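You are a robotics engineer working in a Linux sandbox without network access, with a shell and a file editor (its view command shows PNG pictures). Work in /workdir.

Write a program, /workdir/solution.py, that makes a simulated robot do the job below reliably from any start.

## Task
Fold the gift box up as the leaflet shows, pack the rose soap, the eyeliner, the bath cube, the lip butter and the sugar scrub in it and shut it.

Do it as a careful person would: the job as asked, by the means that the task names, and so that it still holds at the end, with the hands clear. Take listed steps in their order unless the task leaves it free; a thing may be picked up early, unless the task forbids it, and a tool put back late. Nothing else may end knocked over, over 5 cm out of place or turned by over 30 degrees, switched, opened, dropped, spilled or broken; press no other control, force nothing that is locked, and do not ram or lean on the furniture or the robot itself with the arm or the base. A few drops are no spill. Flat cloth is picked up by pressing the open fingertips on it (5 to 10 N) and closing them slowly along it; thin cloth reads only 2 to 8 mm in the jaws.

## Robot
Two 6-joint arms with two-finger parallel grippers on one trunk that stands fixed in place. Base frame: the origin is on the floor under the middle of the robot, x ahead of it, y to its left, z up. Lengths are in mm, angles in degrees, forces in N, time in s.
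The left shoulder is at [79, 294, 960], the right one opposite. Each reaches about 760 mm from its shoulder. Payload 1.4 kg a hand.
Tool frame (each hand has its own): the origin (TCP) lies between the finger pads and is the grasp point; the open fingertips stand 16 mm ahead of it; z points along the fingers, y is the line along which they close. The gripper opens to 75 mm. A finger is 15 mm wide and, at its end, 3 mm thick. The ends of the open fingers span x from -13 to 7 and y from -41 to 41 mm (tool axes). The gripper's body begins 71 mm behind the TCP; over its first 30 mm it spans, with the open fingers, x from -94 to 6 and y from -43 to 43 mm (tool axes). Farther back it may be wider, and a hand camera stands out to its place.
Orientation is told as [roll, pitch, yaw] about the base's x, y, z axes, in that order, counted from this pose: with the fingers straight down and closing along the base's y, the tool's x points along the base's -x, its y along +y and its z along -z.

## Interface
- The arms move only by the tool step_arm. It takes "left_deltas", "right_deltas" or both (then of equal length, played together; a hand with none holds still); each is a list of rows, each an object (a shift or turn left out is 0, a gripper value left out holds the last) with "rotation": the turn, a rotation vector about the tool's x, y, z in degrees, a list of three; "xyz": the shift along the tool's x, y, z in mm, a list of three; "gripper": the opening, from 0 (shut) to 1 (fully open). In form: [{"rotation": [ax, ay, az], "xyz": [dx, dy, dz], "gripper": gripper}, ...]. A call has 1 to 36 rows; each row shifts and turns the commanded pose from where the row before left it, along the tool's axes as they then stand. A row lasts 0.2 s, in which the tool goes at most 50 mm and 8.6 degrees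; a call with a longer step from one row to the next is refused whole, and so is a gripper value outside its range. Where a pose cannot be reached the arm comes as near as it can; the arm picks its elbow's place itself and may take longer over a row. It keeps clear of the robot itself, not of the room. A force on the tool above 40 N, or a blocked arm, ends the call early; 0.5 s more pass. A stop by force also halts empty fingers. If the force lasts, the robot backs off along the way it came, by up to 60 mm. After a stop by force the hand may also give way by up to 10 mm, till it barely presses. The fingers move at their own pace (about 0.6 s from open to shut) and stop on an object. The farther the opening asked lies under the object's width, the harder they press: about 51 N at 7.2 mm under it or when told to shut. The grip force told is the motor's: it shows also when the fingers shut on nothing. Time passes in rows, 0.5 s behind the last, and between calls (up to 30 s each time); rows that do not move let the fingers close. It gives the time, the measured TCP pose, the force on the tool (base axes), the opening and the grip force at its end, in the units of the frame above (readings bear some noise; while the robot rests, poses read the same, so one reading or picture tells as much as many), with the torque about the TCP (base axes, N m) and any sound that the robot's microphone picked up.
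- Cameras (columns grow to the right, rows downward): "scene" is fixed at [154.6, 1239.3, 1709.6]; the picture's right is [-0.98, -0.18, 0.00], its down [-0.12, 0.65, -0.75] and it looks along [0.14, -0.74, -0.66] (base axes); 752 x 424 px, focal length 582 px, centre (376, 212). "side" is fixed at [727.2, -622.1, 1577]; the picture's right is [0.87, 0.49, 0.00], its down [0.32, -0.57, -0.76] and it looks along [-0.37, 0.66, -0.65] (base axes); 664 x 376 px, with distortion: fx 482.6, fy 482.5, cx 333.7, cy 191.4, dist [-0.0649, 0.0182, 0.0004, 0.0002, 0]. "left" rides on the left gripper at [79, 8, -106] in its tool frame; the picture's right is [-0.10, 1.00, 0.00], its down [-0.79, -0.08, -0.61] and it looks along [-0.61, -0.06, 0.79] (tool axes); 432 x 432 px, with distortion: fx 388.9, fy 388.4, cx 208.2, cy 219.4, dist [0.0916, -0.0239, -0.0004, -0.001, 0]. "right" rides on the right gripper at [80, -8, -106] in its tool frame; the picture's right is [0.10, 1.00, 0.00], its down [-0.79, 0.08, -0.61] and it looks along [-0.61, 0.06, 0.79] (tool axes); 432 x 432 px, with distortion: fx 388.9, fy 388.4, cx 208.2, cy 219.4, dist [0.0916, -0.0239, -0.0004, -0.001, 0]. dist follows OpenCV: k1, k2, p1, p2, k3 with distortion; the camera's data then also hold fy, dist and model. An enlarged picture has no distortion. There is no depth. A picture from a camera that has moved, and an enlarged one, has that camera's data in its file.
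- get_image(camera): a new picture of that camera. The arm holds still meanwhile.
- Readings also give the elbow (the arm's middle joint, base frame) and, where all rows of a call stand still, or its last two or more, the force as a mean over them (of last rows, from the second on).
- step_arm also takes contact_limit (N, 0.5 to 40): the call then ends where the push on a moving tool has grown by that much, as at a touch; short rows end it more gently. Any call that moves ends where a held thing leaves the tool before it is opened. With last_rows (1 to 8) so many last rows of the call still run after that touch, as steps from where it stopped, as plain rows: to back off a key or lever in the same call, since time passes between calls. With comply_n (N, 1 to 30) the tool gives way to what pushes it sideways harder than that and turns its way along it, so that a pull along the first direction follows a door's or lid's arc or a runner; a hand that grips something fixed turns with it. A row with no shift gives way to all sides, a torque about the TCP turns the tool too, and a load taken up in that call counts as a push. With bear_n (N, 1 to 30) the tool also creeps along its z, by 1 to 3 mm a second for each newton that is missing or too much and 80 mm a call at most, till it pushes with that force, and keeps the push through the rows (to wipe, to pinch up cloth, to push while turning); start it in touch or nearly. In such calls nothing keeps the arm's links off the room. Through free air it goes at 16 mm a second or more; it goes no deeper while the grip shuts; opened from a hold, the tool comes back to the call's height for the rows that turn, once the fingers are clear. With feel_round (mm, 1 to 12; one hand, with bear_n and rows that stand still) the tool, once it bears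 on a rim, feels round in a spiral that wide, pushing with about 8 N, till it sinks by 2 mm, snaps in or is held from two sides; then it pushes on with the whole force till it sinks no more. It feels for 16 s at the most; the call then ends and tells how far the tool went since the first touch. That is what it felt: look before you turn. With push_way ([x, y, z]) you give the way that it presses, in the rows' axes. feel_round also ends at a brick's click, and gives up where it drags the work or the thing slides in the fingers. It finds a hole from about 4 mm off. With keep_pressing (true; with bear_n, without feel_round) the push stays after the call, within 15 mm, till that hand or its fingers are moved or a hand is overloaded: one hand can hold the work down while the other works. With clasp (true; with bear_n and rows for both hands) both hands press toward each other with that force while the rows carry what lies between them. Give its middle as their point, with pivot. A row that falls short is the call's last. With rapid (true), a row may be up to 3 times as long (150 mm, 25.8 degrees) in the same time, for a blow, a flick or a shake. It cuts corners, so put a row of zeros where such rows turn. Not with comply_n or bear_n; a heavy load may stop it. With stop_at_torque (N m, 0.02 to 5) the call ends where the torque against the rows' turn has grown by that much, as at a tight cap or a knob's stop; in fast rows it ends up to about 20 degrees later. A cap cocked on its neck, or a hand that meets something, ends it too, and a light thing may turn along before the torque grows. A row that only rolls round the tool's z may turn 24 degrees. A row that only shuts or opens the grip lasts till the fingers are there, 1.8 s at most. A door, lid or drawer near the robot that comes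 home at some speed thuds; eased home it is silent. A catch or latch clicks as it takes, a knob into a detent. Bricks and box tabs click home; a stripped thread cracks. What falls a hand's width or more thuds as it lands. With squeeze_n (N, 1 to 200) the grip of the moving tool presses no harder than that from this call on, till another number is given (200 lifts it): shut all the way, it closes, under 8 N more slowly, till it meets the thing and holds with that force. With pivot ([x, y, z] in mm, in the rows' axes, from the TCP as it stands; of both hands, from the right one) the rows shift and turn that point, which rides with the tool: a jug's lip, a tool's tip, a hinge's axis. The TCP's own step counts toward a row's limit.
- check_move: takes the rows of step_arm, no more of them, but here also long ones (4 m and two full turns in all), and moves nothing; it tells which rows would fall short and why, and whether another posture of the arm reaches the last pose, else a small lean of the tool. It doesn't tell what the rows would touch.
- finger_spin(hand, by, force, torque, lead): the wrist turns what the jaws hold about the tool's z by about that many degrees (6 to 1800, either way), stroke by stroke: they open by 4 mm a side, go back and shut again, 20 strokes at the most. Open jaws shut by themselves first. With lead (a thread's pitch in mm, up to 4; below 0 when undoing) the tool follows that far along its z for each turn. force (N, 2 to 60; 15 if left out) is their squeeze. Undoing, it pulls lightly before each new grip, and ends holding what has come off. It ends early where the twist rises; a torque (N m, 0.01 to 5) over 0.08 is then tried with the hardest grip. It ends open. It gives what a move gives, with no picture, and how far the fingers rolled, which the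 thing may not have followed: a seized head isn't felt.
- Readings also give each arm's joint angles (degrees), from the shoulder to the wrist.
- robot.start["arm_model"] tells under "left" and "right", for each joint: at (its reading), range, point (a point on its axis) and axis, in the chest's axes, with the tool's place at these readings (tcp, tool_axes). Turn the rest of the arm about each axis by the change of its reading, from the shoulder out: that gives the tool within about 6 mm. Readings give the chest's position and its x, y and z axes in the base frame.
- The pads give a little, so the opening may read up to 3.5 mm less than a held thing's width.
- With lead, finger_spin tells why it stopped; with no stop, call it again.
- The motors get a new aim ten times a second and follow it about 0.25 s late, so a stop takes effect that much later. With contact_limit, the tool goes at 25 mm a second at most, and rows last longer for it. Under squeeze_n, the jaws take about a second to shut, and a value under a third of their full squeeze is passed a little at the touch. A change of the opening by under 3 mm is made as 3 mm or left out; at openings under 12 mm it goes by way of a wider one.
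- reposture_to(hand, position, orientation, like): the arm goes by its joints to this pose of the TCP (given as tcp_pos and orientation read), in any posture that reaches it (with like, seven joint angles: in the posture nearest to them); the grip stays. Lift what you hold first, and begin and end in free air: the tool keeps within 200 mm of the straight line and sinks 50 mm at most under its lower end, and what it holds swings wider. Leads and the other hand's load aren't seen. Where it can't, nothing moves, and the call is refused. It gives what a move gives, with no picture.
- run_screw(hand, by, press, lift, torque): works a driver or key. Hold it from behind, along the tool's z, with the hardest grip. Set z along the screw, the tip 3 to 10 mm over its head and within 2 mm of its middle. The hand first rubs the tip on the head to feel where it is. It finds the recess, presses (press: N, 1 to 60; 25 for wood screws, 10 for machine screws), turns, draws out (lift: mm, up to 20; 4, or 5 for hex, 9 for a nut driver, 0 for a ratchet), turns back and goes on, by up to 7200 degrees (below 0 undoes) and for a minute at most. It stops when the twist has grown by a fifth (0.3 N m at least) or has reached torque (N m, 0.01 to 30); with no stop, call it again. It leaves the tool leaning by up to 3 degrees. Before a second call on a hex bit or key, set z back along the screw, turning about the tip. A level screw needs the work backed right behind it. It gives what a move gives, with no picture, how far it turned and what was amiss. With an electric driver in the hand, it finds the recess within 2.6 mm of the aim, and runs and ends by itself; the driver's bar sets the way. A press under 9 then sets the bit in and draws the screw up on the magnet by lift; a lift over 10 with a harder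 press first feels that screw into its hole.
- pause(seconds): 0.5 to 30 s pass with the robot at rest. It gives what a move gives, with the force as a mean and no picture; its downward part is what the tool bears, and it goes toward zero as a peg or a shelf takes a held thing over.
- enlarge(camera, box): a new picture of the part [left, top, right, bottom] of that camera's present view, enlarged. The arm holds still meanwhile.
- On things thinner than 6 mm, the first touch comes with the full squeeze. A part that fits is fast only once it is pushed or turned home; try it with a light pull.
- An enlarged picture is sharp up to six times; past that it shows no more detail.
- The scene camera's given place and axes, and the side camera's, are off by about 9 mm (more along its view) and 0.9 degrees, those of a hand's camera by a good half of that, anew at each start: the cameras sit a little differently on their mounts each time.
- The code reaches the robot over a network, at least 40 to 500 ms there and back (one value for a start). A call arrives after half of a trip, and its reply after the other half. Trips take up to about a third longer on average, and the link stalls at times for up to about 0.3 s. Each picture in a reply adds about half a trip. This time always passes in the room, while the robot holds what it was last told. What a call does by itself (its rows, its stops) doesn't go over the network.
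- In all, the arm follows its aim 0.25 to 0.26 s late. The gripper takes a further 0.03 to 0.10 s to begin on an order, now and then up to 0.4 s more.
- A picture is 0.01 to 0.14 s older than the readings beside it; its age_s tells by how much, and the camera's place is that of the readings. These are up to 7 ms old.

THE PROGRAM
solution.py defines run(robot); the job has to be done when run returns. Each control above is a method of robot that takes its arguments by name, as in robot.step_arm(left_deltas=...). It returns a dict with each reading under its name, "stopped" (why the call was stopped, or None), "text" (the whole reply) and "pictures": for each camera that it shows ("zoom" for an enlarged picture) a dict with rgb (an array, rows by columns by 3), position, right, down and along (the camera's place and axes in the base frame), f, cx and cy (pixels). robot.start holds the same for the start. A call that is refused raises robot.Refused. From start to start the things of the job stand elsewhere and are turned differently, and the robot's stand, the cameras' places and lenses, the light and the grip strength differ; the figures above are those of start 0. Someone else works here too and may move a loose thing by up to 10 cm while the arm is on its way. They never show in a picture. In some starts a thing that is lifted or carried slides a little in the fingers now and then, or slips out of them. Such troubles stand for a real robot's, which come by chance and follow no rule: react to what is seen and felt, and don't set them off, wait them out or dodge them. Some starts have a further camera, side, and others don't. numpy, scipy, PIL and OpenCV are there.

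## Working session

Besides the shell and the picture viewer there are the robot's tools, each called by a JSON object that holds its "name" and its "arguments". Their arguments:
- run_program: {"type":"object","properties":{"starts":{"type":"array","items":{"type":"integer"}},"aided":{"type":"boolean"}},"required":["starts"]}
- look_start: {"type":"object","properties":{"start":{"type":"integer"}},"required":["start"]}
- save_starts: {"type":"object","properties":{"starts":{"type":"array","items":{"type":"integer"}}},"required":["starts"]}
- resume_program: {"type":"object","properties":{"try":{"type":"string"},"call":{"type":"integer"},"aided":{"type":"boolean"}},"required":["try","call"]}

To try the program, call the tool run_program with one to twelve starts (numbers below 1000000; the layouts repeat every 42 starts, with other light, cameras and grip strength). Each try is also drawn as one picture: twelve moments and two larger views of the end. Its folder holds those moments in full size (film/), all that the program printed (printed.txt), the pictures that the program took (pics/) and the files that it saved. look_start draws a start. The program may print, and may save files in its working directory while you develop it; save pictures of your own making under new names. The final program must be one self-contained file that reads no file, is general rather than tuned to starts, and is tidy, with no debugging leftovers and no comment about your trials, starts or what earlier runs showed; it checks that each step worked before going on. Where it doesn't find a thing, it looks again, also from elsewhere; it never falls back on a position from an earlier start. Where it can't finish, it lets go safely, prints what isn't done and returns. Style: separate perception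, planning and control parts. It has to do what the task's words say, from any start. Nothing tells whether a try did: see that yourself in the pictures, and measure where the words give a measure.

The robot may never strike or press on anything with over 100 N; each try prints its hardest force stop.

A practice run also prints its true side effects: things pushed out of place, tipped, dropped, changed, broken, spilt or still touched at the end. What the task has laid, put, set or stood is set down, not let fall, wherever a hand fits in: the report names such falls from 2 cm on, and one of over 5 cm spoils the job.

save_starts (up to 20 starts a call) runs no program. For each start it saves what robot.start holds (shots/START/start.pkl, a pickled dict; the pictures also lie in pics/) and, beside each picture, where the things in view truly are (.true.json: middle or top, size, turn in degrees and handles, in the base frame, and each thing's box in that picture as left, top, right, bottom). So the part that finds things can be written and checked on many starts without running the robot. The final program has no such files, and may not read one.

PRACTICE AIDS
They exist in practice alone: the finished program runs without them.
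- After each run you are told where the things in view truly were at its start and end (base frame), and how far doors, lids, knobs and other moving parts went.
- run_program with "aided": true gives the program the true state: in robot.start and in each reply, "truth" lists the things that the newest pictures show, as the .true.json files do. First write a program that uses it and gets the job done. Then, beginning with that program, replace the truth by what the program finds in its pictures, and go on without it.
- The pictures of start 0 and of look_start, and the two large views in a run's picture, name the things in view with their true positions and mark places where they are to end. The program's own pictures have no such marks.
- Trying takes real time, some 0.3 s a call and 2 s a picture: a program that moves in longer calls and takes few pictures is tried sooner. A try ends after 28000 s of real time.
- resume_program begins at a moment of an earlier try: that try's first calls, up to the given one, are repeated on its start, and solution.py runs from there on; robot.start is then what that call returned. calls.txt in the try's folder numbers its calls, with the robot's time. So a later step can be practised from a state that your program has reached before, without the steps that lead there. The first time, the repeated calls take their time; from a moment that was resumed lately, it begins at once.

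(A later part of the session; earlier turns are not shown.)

{"name": "run_program", "arguments": {"starts": [76,78,80,81,82,83,116,108,111,102,85,121], "aided": true}}

```text
start 76: the program ran to its end; ended at 1719 s after 717 calls; force stops 0; side effects: none; picture: runs/058_start76/film.png
truly, at the start (base frame, mm): gift box middle [482.0, 201.0, 741.0], turned 6.0 degrees; rose soap middle [525.0, -59.0, 750.0], turned 133.0 degrees; gift box inside top [482.0, 202.0, 743.0], turned 6.0 degrees; eyeliner middle [591.0, -180.0, 749.0], turned 12.0 degrees; bath cube middle [648.0, -96.0, 750.0], turned -142.0 degrees; lip butter middle [498.0, -213.0, 749.0], turned -23.0 degrees; sugar scrub middle [416.0, -145.0, 750.0], turned 29.0 degrees; gift box left front ear middle [386.0, 78.0, 741.0], turned to -0.0 degrees (shut 90.0, open 0.0); gift box left side middle [374.0, 190.0, 741.0], turned to -0.0 degrees (shut 90.0, open 0.0); gift box front wall middle [493.0, 88.0, 741.0], turned to -0.0 degrees (shut 90.0, open 0.0); gift box wall top middle [496.0, 58.0, 741.0], turned to -0.0 degrees (shut 90.0, open 0.0); gift box inner wall middle [499.0, 29.0, 741.0], turned to -0.0 degrees (shut 90.0, open 0.0); gift box left back ear middle [363.0, 302.0, 741.0], turned to 0.0 degrees (shut 90.0, open 0.0); gift box back wall middle [470.0, 313.0, 741.0], turned to -0.0 degrees (shut 90.0, open 0.0); gift box right front ear middle [600.0, 99.0, 741.0], turned to -0.0 degrees (shut 90.0, open 0.0); gift box right side middle [589.0, 211.0, 741.0], turned to -0.0 degrees (shut 90.0, open 0.0)
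truly, at the end (base frame, mm): gift box middle [456.0, -3.0, 741.0], turned 11.0 degrees; rose soap middle [422.0, 27.0, 753.0], turned -170.0 degrees; gift box inside top [455.0, -1.0, 743.0], turned 11.0 degrees; eyeliner middle [464.0, -49.0, 752.0], turned 10.0 degrees; bath cube middle [483.0, 41.0, 753.0], turned -170.0 degrees; lip butter middle [426.0, -19.0, 753.0], turned -12.0 degrees; sugar scrub middle [485.0, -6.0, 753.0], turned 10.0 degrees
truly, parts that move: gift box left front ear turns from 90 (shut) to 0 (open) degrees: -0 at the start, -6.2 to 147.8 on the way, 89.6 at the end; gift box left side turns from 90 (shut) to 0 (open) degrees: -0 at the start, -0 to 137.6 on the way, 90.3 at the end; gift box front wall turns from 90 (shut) to 0 (open) degrees: -0 at the start, -0.1 to 90.5 on the way, 89.5 at the end; gift box wall top turns from 90 (shut) to 0 (open) degrees: -0 at the start, -0 to 90.3 on the way, 88.4 at the end; gift box inner wall turns from 90 (shut) to 0 (open) degrees: -0 at the start, -0 to 122.8 on the way, 90.8 at the end; gift box left back ear turns from 90 (shut) to 0 (open) degrees: 0 at the start, -6.3 to 152.5 on the way, 89.5 at the end; gift box back wall turns from 90 (shut) to 0 (open) degrees: -0 at the start, -0.7 to 88 on the way, 87.6 at the end; gift box right front ear turns from 90 (shut) to 0 (open) degrees: -0 at the start, -22.5 to 153.7 on the way, 89.6 at the end

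start 78: the program ran to its end; ended at 1621 s after 798 calls; force stops 0; side effects: none; picture: runs/058_start78/film.png
truly, at the start (base frame, mm): gift box middle [465.0, 211.0, 741.0], turned 2.0 degrees; rose soap middle [330.0, -155.0, 750.0], turned -106.0 degrees; gift box inside top [465.0, 212.0, 743.0], turned 2.0 degrees; eyeliner middle [584.0, -244.0, 749.0], turned 118.0 degrees; bath cube middle [696.0, -87.0, 750.0], turned 168.0 degrees; lip butter middle [433.0, -186.0, 749.0], turned -159.0 degrees; sugar scrub middle [541.0, -57.0, 750.0], turned -84.0 degrees; gift box left front ear middle [361.0, 95.0, 741.0], turned to -0.0 degrees (shut 90.0, open 0.0); gift box left side middle [357.0, 207.0, 741.0], turned to -0.0 degrees (shut 90.0, open 0.0); gift box front wall middle [469.0, 97.0, 741.0], turned to -0.0 degrees (shut 90.0, open 0.0); gift box wall top middle [470.0, 68.0, 741.0], turned to -0.0 degrees (shut 90.0, open 0.0); gift box inner wall middle [471.0, 38.0, 741.0], turned to -0.0 degrees (shut 90.0, open 0.0); gift box left back ear middle [353.0, 319.0, 741.0], turned to 0.0 degrees (shut 90.0, open 0.0); gift box back wall middle [461.0, 324.0, 741.0], turned to -0.0 degrees (shut 90.0, open 0.0); gift box right front ear middle [577.0, 102.0, 741.0], turned to -0.0 degrees (shut 90.0, open 0.0); gift box right side middle [573.0, 214.0, 741.0], turned to -0.0 degrees (shut 90.0, open 0.0)
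truly, at the end (base frame, mm): gift box middle [461.0, -36.0, 741.0], turned 20.0 degrees; rose soap middle [424.0, -10.0, 753.0], turned -160.0 degrees; gift box inside top [461.0, -35.0, 743.0], turned 20.0 degrees; eyeliner middle [478.0, -80.0, 752.0], turned 20.0 degrees; bath cube middle [483.0, 15.0, 753.0], turned 108.0 degrees; lip butter middle [434.0, -55.0, 753.0], turned -169.0 degrees; sugar scrub middle [490.0, -35.0, 753.0], turned -94.0 degrees
truly, parts that move: gift box left front ear turns from 90 (shut) to 0 (open) degrees: -0 at the start, -3.9 to 153.9 on the way, 89.6 at the end; gift box left side turns from 90 (shut) to 0 (open) degrees: -0 at the start, -0 to 136.5 on the way, 89.6 at the end; gift box front wall turns from 90 (shut) to 0 (open) degrees: -0 at the start, -0.1 to 91.2 on the way, 89.5 at the end; gift box wall top turns from 90 (shut) to 0 (open) degrees: -0 at the start, -0 to 88 on the way, 84.4 at the end; gift box inner wall turns from 90 (shut) to 0 (open) degrees: -0 at the start, -0.1 to 121.5 on the way, 94.8 at the end; gift box left back ear turns from 90 (shut) to 0 (open) degrees: 0 at the start, -3.9 to 154.2 on the way, 89.5 at the end; gift box back wall turns from 90 (shut) to 0 (open) degrees: -0 at the start, -0.2 to 87.7 on the way, 87.7 at the end; gift box right front ear turns from 90 (shut) to 0 (open) degrees: -0 at the start, -8.6 to 146 on the way, 89.6 at the end

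start 80: the program ran to its end; ended at 1735 s after 796 calls; force stops 0; side effects: none; picture: runs/058_start80/film.png
truly, at the start (base frame, mm): gift box middle [498.0, 166.0, 741.0], turned -8.0 degrees; rose soap middle [410.0, -244.0, 750.0], turned -8.0 degrees; gift box inside top [498.0, 168.0, 743.0], turned -8.0 degrees; eyeliner middle [572.0, -225.0, 749.0], turned 40.0 degrees; bath cube middle [409.0, -76.0, 750.0], turned 108.0 degrees; lip butter middle [512.0, -98.0, 749.0], turned -171.0 degrees; sugar scrub middle [686.0, -267.0, 750.0], turned 19.0 degrees; gift box left front ear middle [375.0, 70.0, 741.0], turned to -0.0 degrees (shut 90.0, open 0.0); gift box left side middle [391.0, 182.0, 741.0], turned to -0.0 degrees (shut 90.0, open 0.0); gift box front wall middle [482.0, 54.0, 741.0], turned to -0.0 degrees (shut 90.0, open 0.0); gift box wall top middle [478.0, 25.0, 741.0], turned to -0.0 degrees (shut 90.0, open 0.0); gift box inner wall middle [473.0, -4.0, 741.0], turned to -0.0 degrees (shut 90.0, open 0.0); gift box left back ear middle [407.0, 293.0, 741.0], turned to 0.0 degrees (shut 90.0, open 0.0); gift box back wall middle [514.0, 278.0, 741.0], turned to -0.0 degrees (shut 90.0, open 0.0); gift box right front ear middle [589.0, 40.0, 741.0], turned to -0.0 degrees (shut 90.0, open 0.0); gift box right side middle [605.0, 151.0, 741.0], turned to -0.0 degrees (shut 90.0, open 0.0)
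truly, at the end (base frame, mm): gift box middle [458.0, -48.0, 741.0], turned 1.0 degrees; rose soap middle [432.0, -13.0, 753.0], turned 1.0 degrees; gift box inside top [458.0, -46.0, 743.0], turned 1.0 degrees; eyeliner middle [457.0, -96.0, 752.0], turned 1.0 degrees; bath cube middle [491.0, -10.0, 753.0], turned 91.0 degrees; lip butter middle [427.0, -61.0, 753.0], turned -139.0 degrees; sugar scrub middle [487.0, -59.0, 753.0], turned 65.0 degrees
truly, parts that move: gift box left front ear turns from 90 (shut) to 0 (open) degrees: -0 at the start, -10.6 to 150.1 on the way, 89.6 at the end; gift box left side turns from 90 (shut) to 0 (open) degrees: -0 at the start, -0 to 141.3 on the way, 89.6 at the end; gift box front wall turns from 90 (shut) to 0 (open) degrees: -0 at the start, -0.4 to 90.6 on the way, 89.5 at the end; gift box wall top turns from 90 (shut) to 0 (open) degrees: -0 at the start, -0 to 90.1 on the way, 88.2 at the end; gift box inner wall turns from 90 (shut) to 0 (open) degrees: -0 at the start, -0 to 122.4 on the way, 91 at the end; gift box left back ear turns from 90 (shut) to 0 (open) degrees: 0 at the start, -10.8 to 152.5 on the way, 89.5 at the end; gift box back wall turns from 90 (shut) to 0 (open) degrees: -0 at the start, -0.5 to 90.5 on the way, 88.8 at the end; gift box right front ear turns from 90 (shut) to 0 (open) degrees: -0 at the start, -25.9 to 155.9 on the way, 89.6 at the end

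start 81: the program ran to its end; ended at 1666 s after 775 calls; force stops 0; side effects: none; picture: runs/058_start81/film.png
truly, at the start (base frame, mm): gift box middle [409.0, 241.0, 741.0], turned 42.0 degrees; rose soap middle [440.0, -29.0, 750.0], turned -2.0 degrees; gift box inside top [408.0, 243.0, 743.0], turned 42.0 degrees; eyeliner middle [233.0, 34.0, 749.0], turned 158.0 degrees; bath cube middle [272.0, -84.0, 750.0], turned 82.0 degrees; lip butter middle [363.0, -1.0, 749.0], turned -153.0 degrees; sugar scrub middle [491.0, -134.0, 750.0], turned 51.0 degrees; gift box left side middle [328.0, 169.0, 741.0], turned to -0.0 degrees (shut 90.0, open 0.0); gift box left back ear middle [253.0, 253.0, 741.0], turned to 0.0 degrees (shut 90.0, open 0.0); gift box back wall middle [333.0, 326.0, 741.0], turned to -0.0 degrees (shut 90.0, open 0.0); gift box left front ear middle [404.0, 86.0, 741.0], turned to -0.0 degrees (shut 90.0, open 0.0); gift box left lid wing middle [186.0, 343.0, 741.0], turned to 0.0 degrees (shut 90.0, open 0.0); gift box front wall middle [485.0, 157.0, 741.0], turned to -0.0 degrees (shut 90.0, open 0.0); gift box right side middle [489.0, 314.0, 741.0], turned to -0.0 degrees (shut 90.0, open 0.0); gift box lid middle [261.0, 406.0, 741.0], turned to 0.0 degrees (shut 90.0, open 0.0); gift box right back ear middle [414.0, 397.0, 741.0], turned to 0.0 degrees (shut 90.0, open 0.0)
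truly, at the end (base frame, mm): gift box middle [403.0, 84.0, 741.0], turned 9.0 degrees; rose soap middle [368.0, 114.0, 753.0], turned 9.0 degrees; gift box inside top [402.0, 86.0, 743.0], turned 9.0 degrees; lip butter middle [374.0, 67.0, 753.0], turned -84.0 degrees
truly, parts that move: gift box left side turns from 90 (shut) to 0 (open) degrees: -0 at the start, -0 to 143.5 on the way, 89.6 at the end; gift box left back ear turns from 90 (shut) to 0 (open) degrees: 0 at the start, -16.2 to 155.1 on the way, 89.5 at the end; gift box back wall turns from 90 (shut) to 0 (open) degrees: -0 at the start, -1.3 to 90.2 on the way, 87.7 at the end; gift box left front ear turns from 90 (shut) to 0 (open) degrees: -0 at the start, -15.8 to 160.4 on the way, 89.6 at the end; gift box left lid wing turns from 90 (shut) to 0 (open) degrees: 0 at the start, 0 to 160 on the way, 93.8 at the end; gift box front wall turns from 90 (shut) to 0 (open) degrees: -0 at the start, -0.1 to 90.6 on the way, 89.5 at the end; gift box right side turns from 90 (shut) to 0 (open) degrees: -0 at the start, -0 to 147.6 on the way, 89.6 at the end; gift box lid turns from 90 (shut) to 0 (open) degrees: 0 at the start, -0.8 to 93.2 on the way, 93.2 at the end

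start 82: the program ran to its end; ended at 1545 s after 681 calls; force stops 0; side effects: none; picture: runs/058_start82/film.png
truly, at the start (base frame, mm): gift box middle [461.0, 93.0, 741.0], turned 16.0 degrees; rose soap middle [446.0, -269.0, 750.0], turned 42.0 degrees; gift box inside top [460.0, 95.0, 743.0], turned 16.0 degrees; eyeliner middle [509.0, -180.0, 749.0], turned -88.0 degrees; bath cube middle [617.0, -246.0, 750.0], turned 95.0 degrees; lip butter middle [574.0, -153.0, 749.0], turned -90.0 degrees; sugar scrub middle [554.0, -310.0, 750.0], turned 176.0 degrees; gift box left side middle [357.0, 64.0, 741.0], turned to -0.0 degrees (shut 90.0, open 0.0); gift box left back ear middle [326.0, 172.0, 741.0], turned to 0.0 degrees (shut 90.0, open 0.0); gift box left front ear middle [388.0, -45.0, 741.0], turned to -0.0 degrees (shut 90.0, open 0.0); gift box back wall middle [430.0, 202.0, 741.0], turned to -0.0 degrees (shut 90.0, open 0.0); gift box left lid wing middle [305.0, 282.0, 741.0], turned to 0.0 degrees (shut 90.0, open 0.0); gift box front wall middle [492.0, -16.0, 741.0], turned to -0.0 degrees (shut 90.0, open 0.0); gift box wall top middle [500.0, -44.0, 741.0], turned to -0.0 degrees (shut 90.0, open 0.0); gift box lid middle [400.0, 306.0, 741.0], turned to -0.0 degrees (shut 90.0, open 0.0); gift box inner wall middle [508.0, -73.0, 741.0], turned to -0.0 degrees (shut 90.0, open 0.0)
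truly, at the end (base frame, mm): gift box middle [456.0, 0.0, 741.0], turned 0.0 degrees; rose soap middle [426.0, 35.0, 753.0], turned 0.0 degrees; gift box inside top [456.0, 1.0, 743.0], turned 0.0 degrees; eyeliner middle [457.0, -50.0, 752.0], turned 0.0 degrees; bath cube middle [493.0, 37.0, 753.0], turned 90.0 degrees; lip butter middle [423.0, -9.0, 753.0], turned -119.0 degrees; sugar scrub middle [483.0, -8.0, 753.0], turned 176.0 degrees
truly, parts that move: gift box left side turns from 90 (shut) to 0 (open) degrees: -0 at the start, -0 to 140.4 on the way, 89.6 at the end; gift box left back ear turns from 90 (shut) to 0 (open) degrees: 0 at the start, -8.9 to 154.5 on the way, 89.5 at the end; gift box left front ear turns from 90 (shut) to 0 (open) degrees: -0 at the start, -8.7 to 153.5 on the way, 89.6 at the end; gift box back wall turns from 90 (shut) to 0 (open) degrees: -0 at the start, -0.8 to 90.5 on the way, 88.6 at the end; gift box left lid wing turns from 90 (shut) to 0 (open) degrees: 0 at the start, 0 to 155.1 on the way, 91.3 at the end; gift box front wall turns from 90 (shut) to 0 (open) degrees: -0 at the start, -0.1 to 90.6 on the way, 89.5 at the end; gift box wall top turns from 90 (shut) to 0 (open) degrees: -0 at the start, -0 to 87.9 on the way, 86.1 at the end; gift box lid turns from 90 (shut) to 0 (open) degrees: -0 at the start, -0.7 to 93.7 on the way, 93.7 at the end

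start 83: the program ran to its end; ended at 1495 s after 681 calls; force stops 0; side effects: none; picture: runs/058_start83/film.png
truly, at the start (base frame, mm): gift box middle [411.0, 112.0, 741.0], turned 10.0 degrees; rose soap middle [337.0, -253.0, 750.0], turned -133.0 degrees; gift box inside top [410.0, 114.0, 743.0], turned 10.0 degrees; eyeliner middle [428.0, -165.0, 749.0], turned 24.0 degrees; bath cube middle [513.0, -164.0, 750.0], turned 62.0 degrees; lip butter middle [505.0, -251.0, 749.0], turned 114.0 degrees; sugar scrub middle [630.0, -242.0, 750.0], turned 136.0 degrees; gift box left side middle [304.0, 94.0, 741.0], turned to -0.0 degrees (shut 90.0, open 0.0); gift box left front ear middle [323.0, -17.0, 741.0], turned to -0.0 degrees (shut 90.0, open 0.0); gift box front wall middle [430.0, 1.0, 741.0], turned to -0.0 degrees (shut 90.0, open 0.0); gift box left back ear middle [285.0, 205.0, 741.0], turned to 0.0 degrees (shut 90.0, open 0.0); gift box wall top middle [435.0, -29.0, 741.0], turned to -0.0 degrees (shut 90.0, open 0.0); gift box back wall middle [392.0, 224.0, 741.0], turned to -0.0 degrees (shut 90.0, open 0.0); gift box inner wall middle [440.0, -58.0, 741.0], turned to -0.0 degrees (shut 90.0, open 0.0); gift box right side middle [517.0, 130.0, 741.0], turned to -0.0 degrees (shut 90.0, open 0.0); gift box right front ear middle [536.0, 19.0, 741.0], turned to -0.0 degrees (shut 90.0, open 0.0)
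truly, at the end (base frame, mm): gift box middle [394.0, 82.0, 741.0], turned 8.0 degrees; rose soap middle [363.0, 116.0, 753.0], turned -172.0 degrees; gift box inside top [394.0, 84.0, 743.0], turned 8.0 degrees; sugar scrub middle [425.0, 75.0, 753.0], turned 174.0 degrees
truly, parts that move: gift box left side turns from 90 (shut) to 0 (open) degrees: -0 at the start, -0 to 139.8 on the way, 89.6 at the end; gift box left front ear turns from 90 (shut) to 0 (open) degrees: -0 at the start, -7.5 to 148.3 on the way, 89.6 at the end; gift box front wall turns from 90 (shut) to 0 (open) degrees: -0 at the start, -0.1 to 90.9 on the way, 89.5 at the end; gift box left back ear turns from 90 (shut) to 0 (open) degrees: 0 at the start, -7.7 to 151.3 on the way, 89.5 at the end; gift box wall top turns from 90 (shut) to 0 (open) degrees: -0 at the start, -0.2 to 88.1 on the way, 86.2 at the end; gift box back wall turns from 90 (shut) to 0 (open) degrees: -0 at the start, -0.4 to 90.5 on the way, 87.7 at the end; gift box inner wall turns from 90 (shut) to 0 (open) degrees: -0 at the start, -0 to 123.5 on the way, 93 at the end; gift box right side turns from 90 (shut) to 0 (open) degrees: -0 at the start, -0 to 148.3 on the way, 89.6 at the end

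start 116: the program ran to its end; ended at 1360 s after 672 calls; force stops 0; side effects: none; picture: runs/058_start116/film.png
truly, at the start (base frame, mm): gift box middle [411.0, 189.0, 741.0], turned -25.0 degrees; rose soap middle [260.0, -108.0, 750.0], turned -77.0 degrees; gift box inside top [411.0, 191.0, 743.0], turned -25.0 degrees; eyeliner middle [354.0, -112.0, 749.0], turned -79.0 degrees; bath cube middle [501.0, -107.0, 750.0], turned -150.0 degrees; lip butter middle [382.0, -221.0, 749.0], turned -15.0 degrees; sugar scrub middle [507.0, -239.0, 750.0], turned -160.0 degrees; gift box wall top middle [349.0, 60.0, 741.0], turned to -0.0 degrees (shut 90.0, open 0.0); gift box front wall middle [362.0, 87.0, 741.0], turned to -0.0 degrees (shut 90.0, open 0.0); gift box inner wall middle [337.0, 33.0, 741.0], turned to -0.0 degrees (shut 90.0, open 0.0); gift box left front ear middle [265.0, 134.0, 741.0], turned to -0.0 degrees (shut 90.0, open 0.0); gift box right front ear middle [460.0, 41.0, 741.0], turned to -0.0 degrees (shut 90.0, open 0.0); gift box left side middle [313.0, 236.0, 741.0], turned to -0.0 degrees (shut 90.0, open 0.0); gift box right side middle [508.0, 143.0, 741.0], turned to -0.0 degrees (shut 90.0, open 0.0); gift box back wall middle [459.0, 292.0, 741.0], turned to -0.0 degrees (shut 90.0, open 0.0); gift box left back ear middle [361.0, 337.0, 741.0], turned to 0.0 degrees (shut 90.0, open 0.0)
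truly, at the end (base frame, mm): gift box middle [379.0, 92.0, 741.0], turned 9.0 degrees; rose soap middle [344.0, 123.0, 753.0], turned 9.0 degrees; gift box inside top [379.0, 93.0, 743.0], turned 9.0 degrees; eyeliner middle [386.0, 45.0, 752.0], turned 9.0 degrees; lip butter middle [350.0, 79.0, 753.0], turned -5.0 degrees; sugar scrub middle [410.0, 86.0, 753.0], turned -151.0 degrees
truly, parts that move: gift box wall top turns from 90 (shut) to 0 (open) degrees: -0 at the start, -0 to 86.9 on the way, 85 at the end; gift box front wall turns from 90 (shut) to 0 (open) degrees: -0 at the start, -0.1 to 90.8 on the way, 89.5 at the end; gift box inner wall turns from 90 (shut) to 0 (open) degrees: -0 at the start, -0 to 121.6 on the way, 94.2 at the end; gift box left front ear turns from 90 (shut) to 0 (open) degrees: -0 at the start, -6.2 to 151.5 on the way, 89.6 at the end; gift box right front ear turns from 90 (shut) to 0 (open) degrees: -0 at the start, -15.6 to 151.8 on the way, 89.6 at the end; gift box left side turns from 90 (shut) to 0 (open) degrees: -0 at the start, -0 to 138.8 on the way, 89.6 at the end; gift box right side turns from 90 (shut) to 0 (open) degrees: -0 at the start, -0 to 143.5 on the way, 89.6 at the end; gift box back wall turns from 90 (shut) to 0 (open) degrees: -0 at the start, -0.4 to 90.5 on the way, 87.7 at the end

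start 108: the program ran to its end; ended at 1474 s after 695 calls; force stops 0; side effects: none; picture: runs/058_start108/film.png
truly, at the start (base frame, mm): gift box middle [404.0, 108.0, 741.0], turned -19.0 degrees; rose soap middle [377.0, -174.0, 750.0], turned -158.0 degrees; gift box inside top [404.0, 109.0, 743.0], turned -19.0 degrees; eyeliner middle [578.0, -84.0, 749.0], turned -73.0 degrees; bath cube middle [549.0, -167.0, 750.0], turned 157.0 degrees; lip butter middle [272.0, -195.0, 749.0], turned 139.0 degrees; sugar scrub middle [469.0, -160.0, 750.0], turned 87.0 degrees; gift box left front ear middle [266.0, 35.0, 741.0], turned to -0.0 degrees (shut 90.0, open 0.0); gift box left side middle [301.0, 142.0, 741.0], turned to -0.0 degrees (shut 90.0, open 0.0); gift box front wall middle [368.0, 0.0, 741.0], turned to -0.0 degrees (shut 90.0, open 0.0); gift box wall top middle [358.0, -28.0, 741.0], turned to -0.0 degrees (shut 90.0, open 0.0); gift box inner wall middle [349.0, -56.0, 741.0], turned to -0.0 degrees (shut 90.0, open 0.0); gift box left back ear middle [337.0, 249.0, 741.0], turned to 0.0 degrees (shut 90.0, open 0.0); gift box right front ear middle [471.0, -33.0, 741.0], turned to -0.0 degrees (shut 90.0, open 0.0); gift box back wall middle [440.0, 215.0, 741.0], turned to -0.0 degrees (shut 90.0, open 0.0); gift box right side middle [506.0, 73.0, 741.0], turned to -0.0 degrees (shut 90.0, open 0.0)
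truly, at the end (base frame, mm): gift box middle [392.0, 87.0, 741.0], turned 9.0 degrees; rose soap middle [362.0, 116.0, 753.0], turned -170.0 degrees; gift box inside top [392.0, 89.0, 743.0], turned 9.0 degrees; eyeliner middle [399.0, 34.0, 752.0], turned -170.0 degrees; bath cube middle [421.0, 126.0, 753.0], turned -170.0 degrees; lip butter middle [365.0, 71.0, 753.0], turned 148.0 degrees; sugar scrub middle [422.0, 80.0, 753.0], turned 29.0 degrees
truly, parts that move: gift box left front ear turns from 90 (shut) to 0 (open) degrees: -0 at the start, -15.4 to 164.4 on the way, 89.6 at the end; gift box left side turns from 90 (shut) to 0 (open) degrees: -0 at the start, -0 to 143.5 on the way, 89.6 at the end; gift box front wall turns from 90 (shut) to 0 (open) degrees: -0 at the start, -0.1 to 91.8 on the way, 89.5 at the end; gift box wall top turns from 90 (shut) to 0 (open) degrees: -0 at the start, -0 to 88 on the way, 86.1 at the end; gift box inner wall turns from 90 (shut) to 0 (open) degrees: -0 at the start, -0.6 to 120.9 on the way, 93.1 at the end; gift box left back ear turns from 90 (shut) to 0 (open) degrees: 0 at the start, -15.9 to 152.5 on the way, 89.5 at the end; gift box right front ear turns from 90 (shut) to 0 (open) degrees: -0 at the start, -5.4 to 149.7 on the way, 89.6 at the end; gift box back wall turns from 90 (shut) to 0 (open) degrees: -0 at the start, -0.5 to 90.5 on the way, 87.7 at the end

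start 111: the program ran to its end; ended at 1308 s after 582 calls; force stops 0; side effects: none; picture: runs/058_start111/film.png
truly, at the start (base frame, mm): gift box middle [413.0, 115.0, 741.0], turned 31.0 degrees; rose soap middle [283.0, -162.0, 750.0], turned -2.0 degrees; gift box inside top [412.0, 117.0, 743.0], turned 31.0 degrees; eyeliner middle [478.0, -257.0, 749.0], turned -53.0 degrees; bath cube middle [445.0, -125.0, 750.0], turned 0.0 degrees; lip butter middle [261.0, -50.0, 749.0], turned -67.0 degrees; sugar scrub middle [592.0, -227.0, 750.0], turned -70.0 degrees; gift box left side middle [321.0, 59.0, 741.0], turned to -0.0 degrees (shut 90.0, open 0.0); gift box left back ear middle [263.0, 155.0, 741.0], turned to 0.0 degrees (shut 90.0, open 0.0); gift box left front ear middle [380.0, -37.0, 741.0], turned to -0.0 degrees (shut 90.0, open 0.0); gift box back wall middle [354.0, 212.0, 741.0], turned to -0.0 degrees (shut 90.0, open 0.0); gift box front wall middle [472.0, 19.0, 741.0], turned to -0.0 degrees (shut 90.0, open 0.0); gift box wall top middle [488.0, -7.0, 741.0], turned to -0.0 degrees (shut 90.0, open 0.0); gift box right side middle [506.0, 172.0, 741.0], turned to -0.0 degrees (shut 90.0, open 0.0); gift box left lid wing middle [213.0, 256.0, 741.0], turned to 0.0 degrees (shut 90.0, open 0.0); gift box inner wall middle [503.0, -32.0, 741.0], turned to -0.0 degrees (shut 90.0, open 0.0)
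truly, at the end (base frame, mm): gift box middle [422.0, -20.0, 741.0], turned 0.0 degrees; rose soap middle [393.0, 19.0, 753.0], turned -180.0 degrees; gift box inside top [422.0, -18.0, 743.0], turned 0.0 degrees; eyeliner middle [423.0, -68.0, 752.0], turned 0.0 degrees; bath cube middle [457.0, 17.0, 753.0], turned 0.0 degrees; lip butter middle [391.0, -28.0, 753.0], turned -66.0 degrees; sugar scrub middle [450.0, -26.0, 753.0], turned -39.0 degrees
truly, parts that move: gift box left side turns from 90 (shut) to 0 (open) degrees: -0 at the start, -0 to 145.6 on the way, 89.6 at the end; gift box left back ear turns from 90 (shut) to 0 (open) degrees: 0 at the start, -21.3 to 149.3 on the way, 89.5 at the end; gift box left front ear turns from 90 (shut) to 0 (open) degrees: -0 at the start, -21 to 160 on the way, 89.6 at the end; gift box back wall turns from 90 (shut) to 0 (open) degrees: -0 at the start, -0.9 to 88 on the way, 88 at the end; gift box front wall turns from 90 (shut) to 0 (open) degrees: -0 at the start, -0.1 to 91.1 on the way, 89.5 at the end; gift box wall top turns from 90 (shut) to 0 (open) degrees: -0 at the start, -0 to 90.4 on the way, 86.3 at the end; gift box right side turns from 90 (shut) to 0 (open) degrees: -0 at the start, -0 to 141.1 on the way, 89.6 at the end; gift box left lid wing turns from 90 (shut) to 0 (open) degrees: 0 at the start, 0 to 161.7 on the way, 94.7 at the end

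start 102: the program ran to its end; ended at 1455 s after 700 calls; force stops 0; side effects: none; picture: runs/058_start102/film.png
truly, at the start (base frame, mm): gift box middle [385.0, 137.0, 741.0], turned 7.0 degrees; rose soap middle [220.0, -183.0, 750.0], turned 49.0 degrees; gift box inside top [385.0, 138.0, 743.0], turned 7.0 degrees; eyeliner middle [393.0, -234.0, 749.0], turned 74.0 degrees; bath cube middle [443.0, -151.0, 750.0], turned 73.0 degrees; lip butter middle [270.0, -300.0, 749.0], turned -22.0 degrees; sugar scrub middle [377.0, -125.0, 750.0], turned -86.0 degrees; gift box left front ear middle [292.0, 11.0, 741.0], turned to -0.0 degrees (shut 90.0, open 0.0); gift box left side middle [278.0, 123.0, 741.0], turned to -0.0 degrees (shut 90.0, open 0.0); gift box front wall middle [399.0, 24.0, 741.0], turned to -0.0 degrees (shut 90.0, open 0.0); gift box wall top middle [403.0, -5.0, 741.0], turned to -0.0 degrees (shut 90.0, open 0.0); gift box inner wall middle [407.0, -34.0, 741.0], turned to -0.0 degrees (shut 90.0, open 0.0); gift box left back ear middle [264.0, 235.0, 741.0], turned to 0.0 degrees (shut 90.0, open 0.0); gift box right front ear middle [506.0, 39.0, 741.0], turned to -0.0 degrees (shut 90.0, open 0.0); gift box back wall middle [371.0, 249.0, 741.0], turned to -0.0 degrees (shut 90.0, open 0.0); gift box right side middle [492.0, 151.0, 741.0], turned to -0.0 degrees (shut 90.0, open 0.0)
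truly, at the end (base frame, mm): gift box middle [387.0, 87.0, 741.0], turned 10.0 degrees; rose soap middle [354.0, 117.0, 753.0], turned -140.0 degrees; gift box inside top [386.0, 88.0, 743.0], turned 10.0 degrees; eyeliner middle [395.0, 38.0, 752.0], turned 10.0 degrees; bath cube middle [414.0, 130.0, 753.0], turned 101.0 degrees; lip butter middle [360.0, 71.0, 752.0], turned -28.0 degrees; sugar scrub middle [415.0, 86.0, 753.0], turned 133.0 degrees
truly, parts that move: gift box left front ear turns from 90 (shut) to 0 (open) degrees: -0 at the start, -11.2 to 151.6 on the way, 89.6 at the end; gift box left side turns from 90 (shut) to 0 (open) degrees: -0 at the start, -0 to 141.6 on the way, 89.6 at the end; gift box front wall turns from 90 (shut) to 0 (open) degrees: -0 at the start, -0.1 to 90.7 on the way, 89.5 at the end; gift box wall top turns from 90 (shut) to 0 (open) degrees: -0 at the start, -0 to 89.1 on the way, 87.2 at the end; gift box inner wall turns from 90 (shut) to 0 (open) degrees: -0 at the start, -0 to 122.7 on the way, 92 at the end; gift box left back ear turns from 90 (shut) to 0 (open) degrees: 0 at the start, -11.4 to 150 on the way, 84.4 at the end; gift box right front ear turns from 90 (shut) to 0 (open) degrees: -0 at the start, -25.2 to 145.4 on the way, 89.6 at the end; gift box back wall turns from 90 (shut) to 0 (open) degrees: -0 at the start, -0.7 to 87.7 on the way, 87.7 at the end

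start 85: the program ran to its end; ended at 1498 s after 685 calls; force stops 1, the hardest at 40 N; side effects: none; picture: runs/058_start85/film.png
truly, at the start (base frame, mm): gift box middle [514.0, 307.0, 741.0], turned -5.0 degrees; rose soap middle [423.0, 58.0, 750.0], turned 80.0 degrees; gift box inside top [514.0, 309.0, 743.0], turned -5.0 degrees; eyeliner middle [664.0, -37.0, 749.0], turned -127.0 degrees; bath cube middle [524.0, 4.0, 750.0], turned 167.0 degrees; lip butter middle [441.0, -175.0, 749.0], turned -13.0 degrees; sugar scrub middle [460.0, -98.0, 750.0], turned 48.0 degrees; gift box left front ear middle [396.0, 204.0, 741.0], turned to -0.0 degrees (shut 90.0, open 0.0); gift box left side middle [406.0, 316.0, 741.0], turned to -0.0 degrees (shut 90.0, open 0.0); gift box front wall middle [504.0, 194.0, 741.0], turned to -0.0 degrees (shut 90.0, open 0.0); gift box wall top middle [501.0, 164.0, 741.0], turned to -0.0 degrees (shut 90.0, open 0.0); gift box inner wall middle [499.0, 135.0, 741.0], turned to -0.0 degrees (shut 90.0, open 0.0); gift box left back ear middle [416.0, 428.0, 741.0], turned to 0.0 degrees (shut 90.0, open 0.0); gift box back wall middle [523.0, 420.0, 741.0], turned to -0.0 degrees (shut 90.0, open 0.0); gift box right front ear middle [612.0, 186.0, 741.0], turned to -0.0 degrees (shut 90.0, open 0.0); gift box right side middle [621.0, 298.0, 741.0], turned to -0.0 degrees (shut 90.0, open 0.0)
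truly, at the end (base frame, mm): gift box middle [505.0, 83.0, 742.0], turned 10.0 degrees; rose soap middle [544.0, -153.0, 750.0], turned 80.0 degrees; gift box inside top [505.0, 85.0, 743.0], turned 10.0 degrees; eyeliner middle [664.0, -37.0, 749.0], turned -127.0 degrees; bath cube middle [646.0, -132.0, 750.0], turned -163.0 degrees; lip butter middle [441.0, -175.0, 749.0], turned -13.0 degrees; sugar scrub middle [460.0, -98.0, 750.0], turned 48.0 degrees; gift box left back ear middle [439.0, 159.0, 768.0], turned to 85.8 degrees (shut 90.0, open 0.0); gift box back wall middle [486.0, 195.0, 741.0], turned to -0.0 degrees (shut 90.0, open 0.0); gift box left lid wing middle [393.0, 292.0, 762.0], turned to 93.6 degrees (shut 90.0, open 0.0); gift box left side middle [425.0, 70.0, 768.0], turned to 89.5 degrees (shut 90.0, open 0.0); gift box right front ear middle [571.0, 10.0, 768.0], turned to 89.6 degrees (shut 90.0, open 0.0); gift box right back ear middle [543.0, 178.0, 768.0], turned to 82.8 degrees (shut 90.0, open 0.0); gift box wall top middle [519.0, 1.0, 795.0], turned to 89.3 degrees (shut 90.0, open 0.0); gift box lid middle [468.0, 302.0, 741.0], turned to 0.0 degrees (shut 90.0, open 0.0); gift box front wall middle [520.0, -2.0, 768.0], turned to 89.5 degrees (shut 90.0, open 0.0)
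truly, parts that move: gift box left front ear turns from 90 (shut) to 0 (open) degrees: -0 at the start, -3.6 to 153.4 on the way, 89.6 at the end; gift box left side turns from 90 (shut) to 0 (open) degrees: -0 at the start, -0 to 136.1 on the way, 89.5 at the end; gift box front wall turns from 90 (shut) to 0 (open) degrees: -0 at the start, -2.5 to 92.1 on the way, 89.5 at the end; gift box wall top turns from 90 (shut) to 0 (open) degrees: -0 at the start, -3.4 to 91.1 on the way, 89.3 at the end; gift box inner wall turns from 90 (shut) to 0 (open) degrees: -0 at the start, -0.2 to 122.6 on the way, 89.9 at the end; gift box left back ear turns from 90 (shut) to 0 (open) degrees: 0 at the start, -3.6 to 154.1 on the way, 85.8 at the end; gift box back wall turns from 90 (shut) to 0 (open) degrees: -0 at the start, -0.2 to 0.3 on the way, -0 at the end; gift box right front ear turns from 90 (shut) to 0 (open) degrees: -0 at the start, -21.8 to 155.4 on the way, 89.6 at the end

start 121: the program ran to its end; ended at 1660 s after 808 calls; force stops 1, the hardest at 40 N; side effects: none; picture: runs/058_start121/film.png
truly, at the start (base frame, mm): gift box middle [493.0, 233.0, 741.0], turned -19.0 degrees; rose soap middle [325.0, -47.0, 750.0], turned -81.0 degrees; gift box inside top [493.0, 235.0, 743.0], turned -19.0 degrees; eyeliner middle [630.0, -138.0, 749.0], turned 176.0 degrees; bath cube middle [515.0, -36.0, 750.0], turned -55.0 degrees; lip butter middle [389.0, -179.0, 749.0], turned -6.0 degrees; sugar scrub middle [613.0, -78.0, 750.0], turned 70.0 degrees; gift box left front ear middle [354.0, 162.0, 741.0], turned to -0.0 degrees (shut 90.0, open 0.0); gift box inner wall middle [437.0, 70.0, 741.0], turned to -0.0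 degrees (shut 90.0, open 0.0); gift box wall top middle [447.0, 98.0, 741.0], turned to -0.0 degrees (shut 90.0, open 0.0); gift box front wall middle [456.0, 126.0, 741.0], turned to -0.0 degrees (shut 90.0, open 0.0); gift box left side middle [390.0, 268.0, 741.0], turned to -0.0 degrees (shut 90.0, open 0.0); gift box right front ear middle [559.0, 92.0, 741.0], turned to -0.0 degrees (shut 90.0, open 0.0); gift box left back ear middle [427.0, 375.0, 741.0], turned to 0.0 degrees (shut 90.0, open 0.0); gift box right side middle [595.0, 198.0, 741.0], turned to -0.0 degrees (shut 90.0, open 0.0); gift box back wall middle [529.0, 340.0, 741.0], turned to -0.0 degrees (shut 90.0, open 0.0)
truly, at the end (base frame, mm): gift box middle [417.0, 42.0, 741.0], turned 10.0 degrees; rose soap middle [383.0, 71.0, 753.0], turned -5.0 degrees; gift box inside top [416.0, 43.0, 743.0], turned 10.0 degrees; eyeliner middle [426.0, -5.0, 752.0], turned -170.0 degrees; bath cube middle [446.0, 84.0, 753.0], turned -80.0 degrees; lip butter middle [388.0, 27.0, 753.0], turned -12.0 degrees; sugar scrub middle [447.0, 37.0, 753.0], turned 79.0 degrees
truly, parts that move: gift box left front ear turns from 90 (shut) to 0 (open) degrees: -0 at the start, -5.6 to 150.9 on the way, 89.6 at the end; gift box inner wall turns from 90 (shut) to 0 (open) degrees: -0 at the start, -0 to 124.2 on the way, 92 at the end; gift box wall top turns from 90 (shut) to 0 (open) degrees: -0 at the start, -0 to 89 on the way, 87.2 at the end; gift box front wall turns from 90 (shut) to 0 (open) degrees: -0 at the start, -0.1 to 90.6 on the way, 89.5 at the end; gift box left side turns from 90 (shut) to 0 (open) degrees: -0 at the start, -0 to 138.5 on the way, 89.6 at the end; gift box right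 front ear turns from 90 (shut) to 0 (open) degrees: -0 at the start, -21.1 to 154.5 on the way, 89.6 at the end; gift box left back ear turns from 90 (shut) to 0 (open) degrees: 0 at the start, -5.8 to 151.2 on the way, 89.5 at the end; gift box right side turns from 90 (shut) to 0 (open) degrees: -0 at the start, -0 to 145.8 on the way, 89.6 at the end
```

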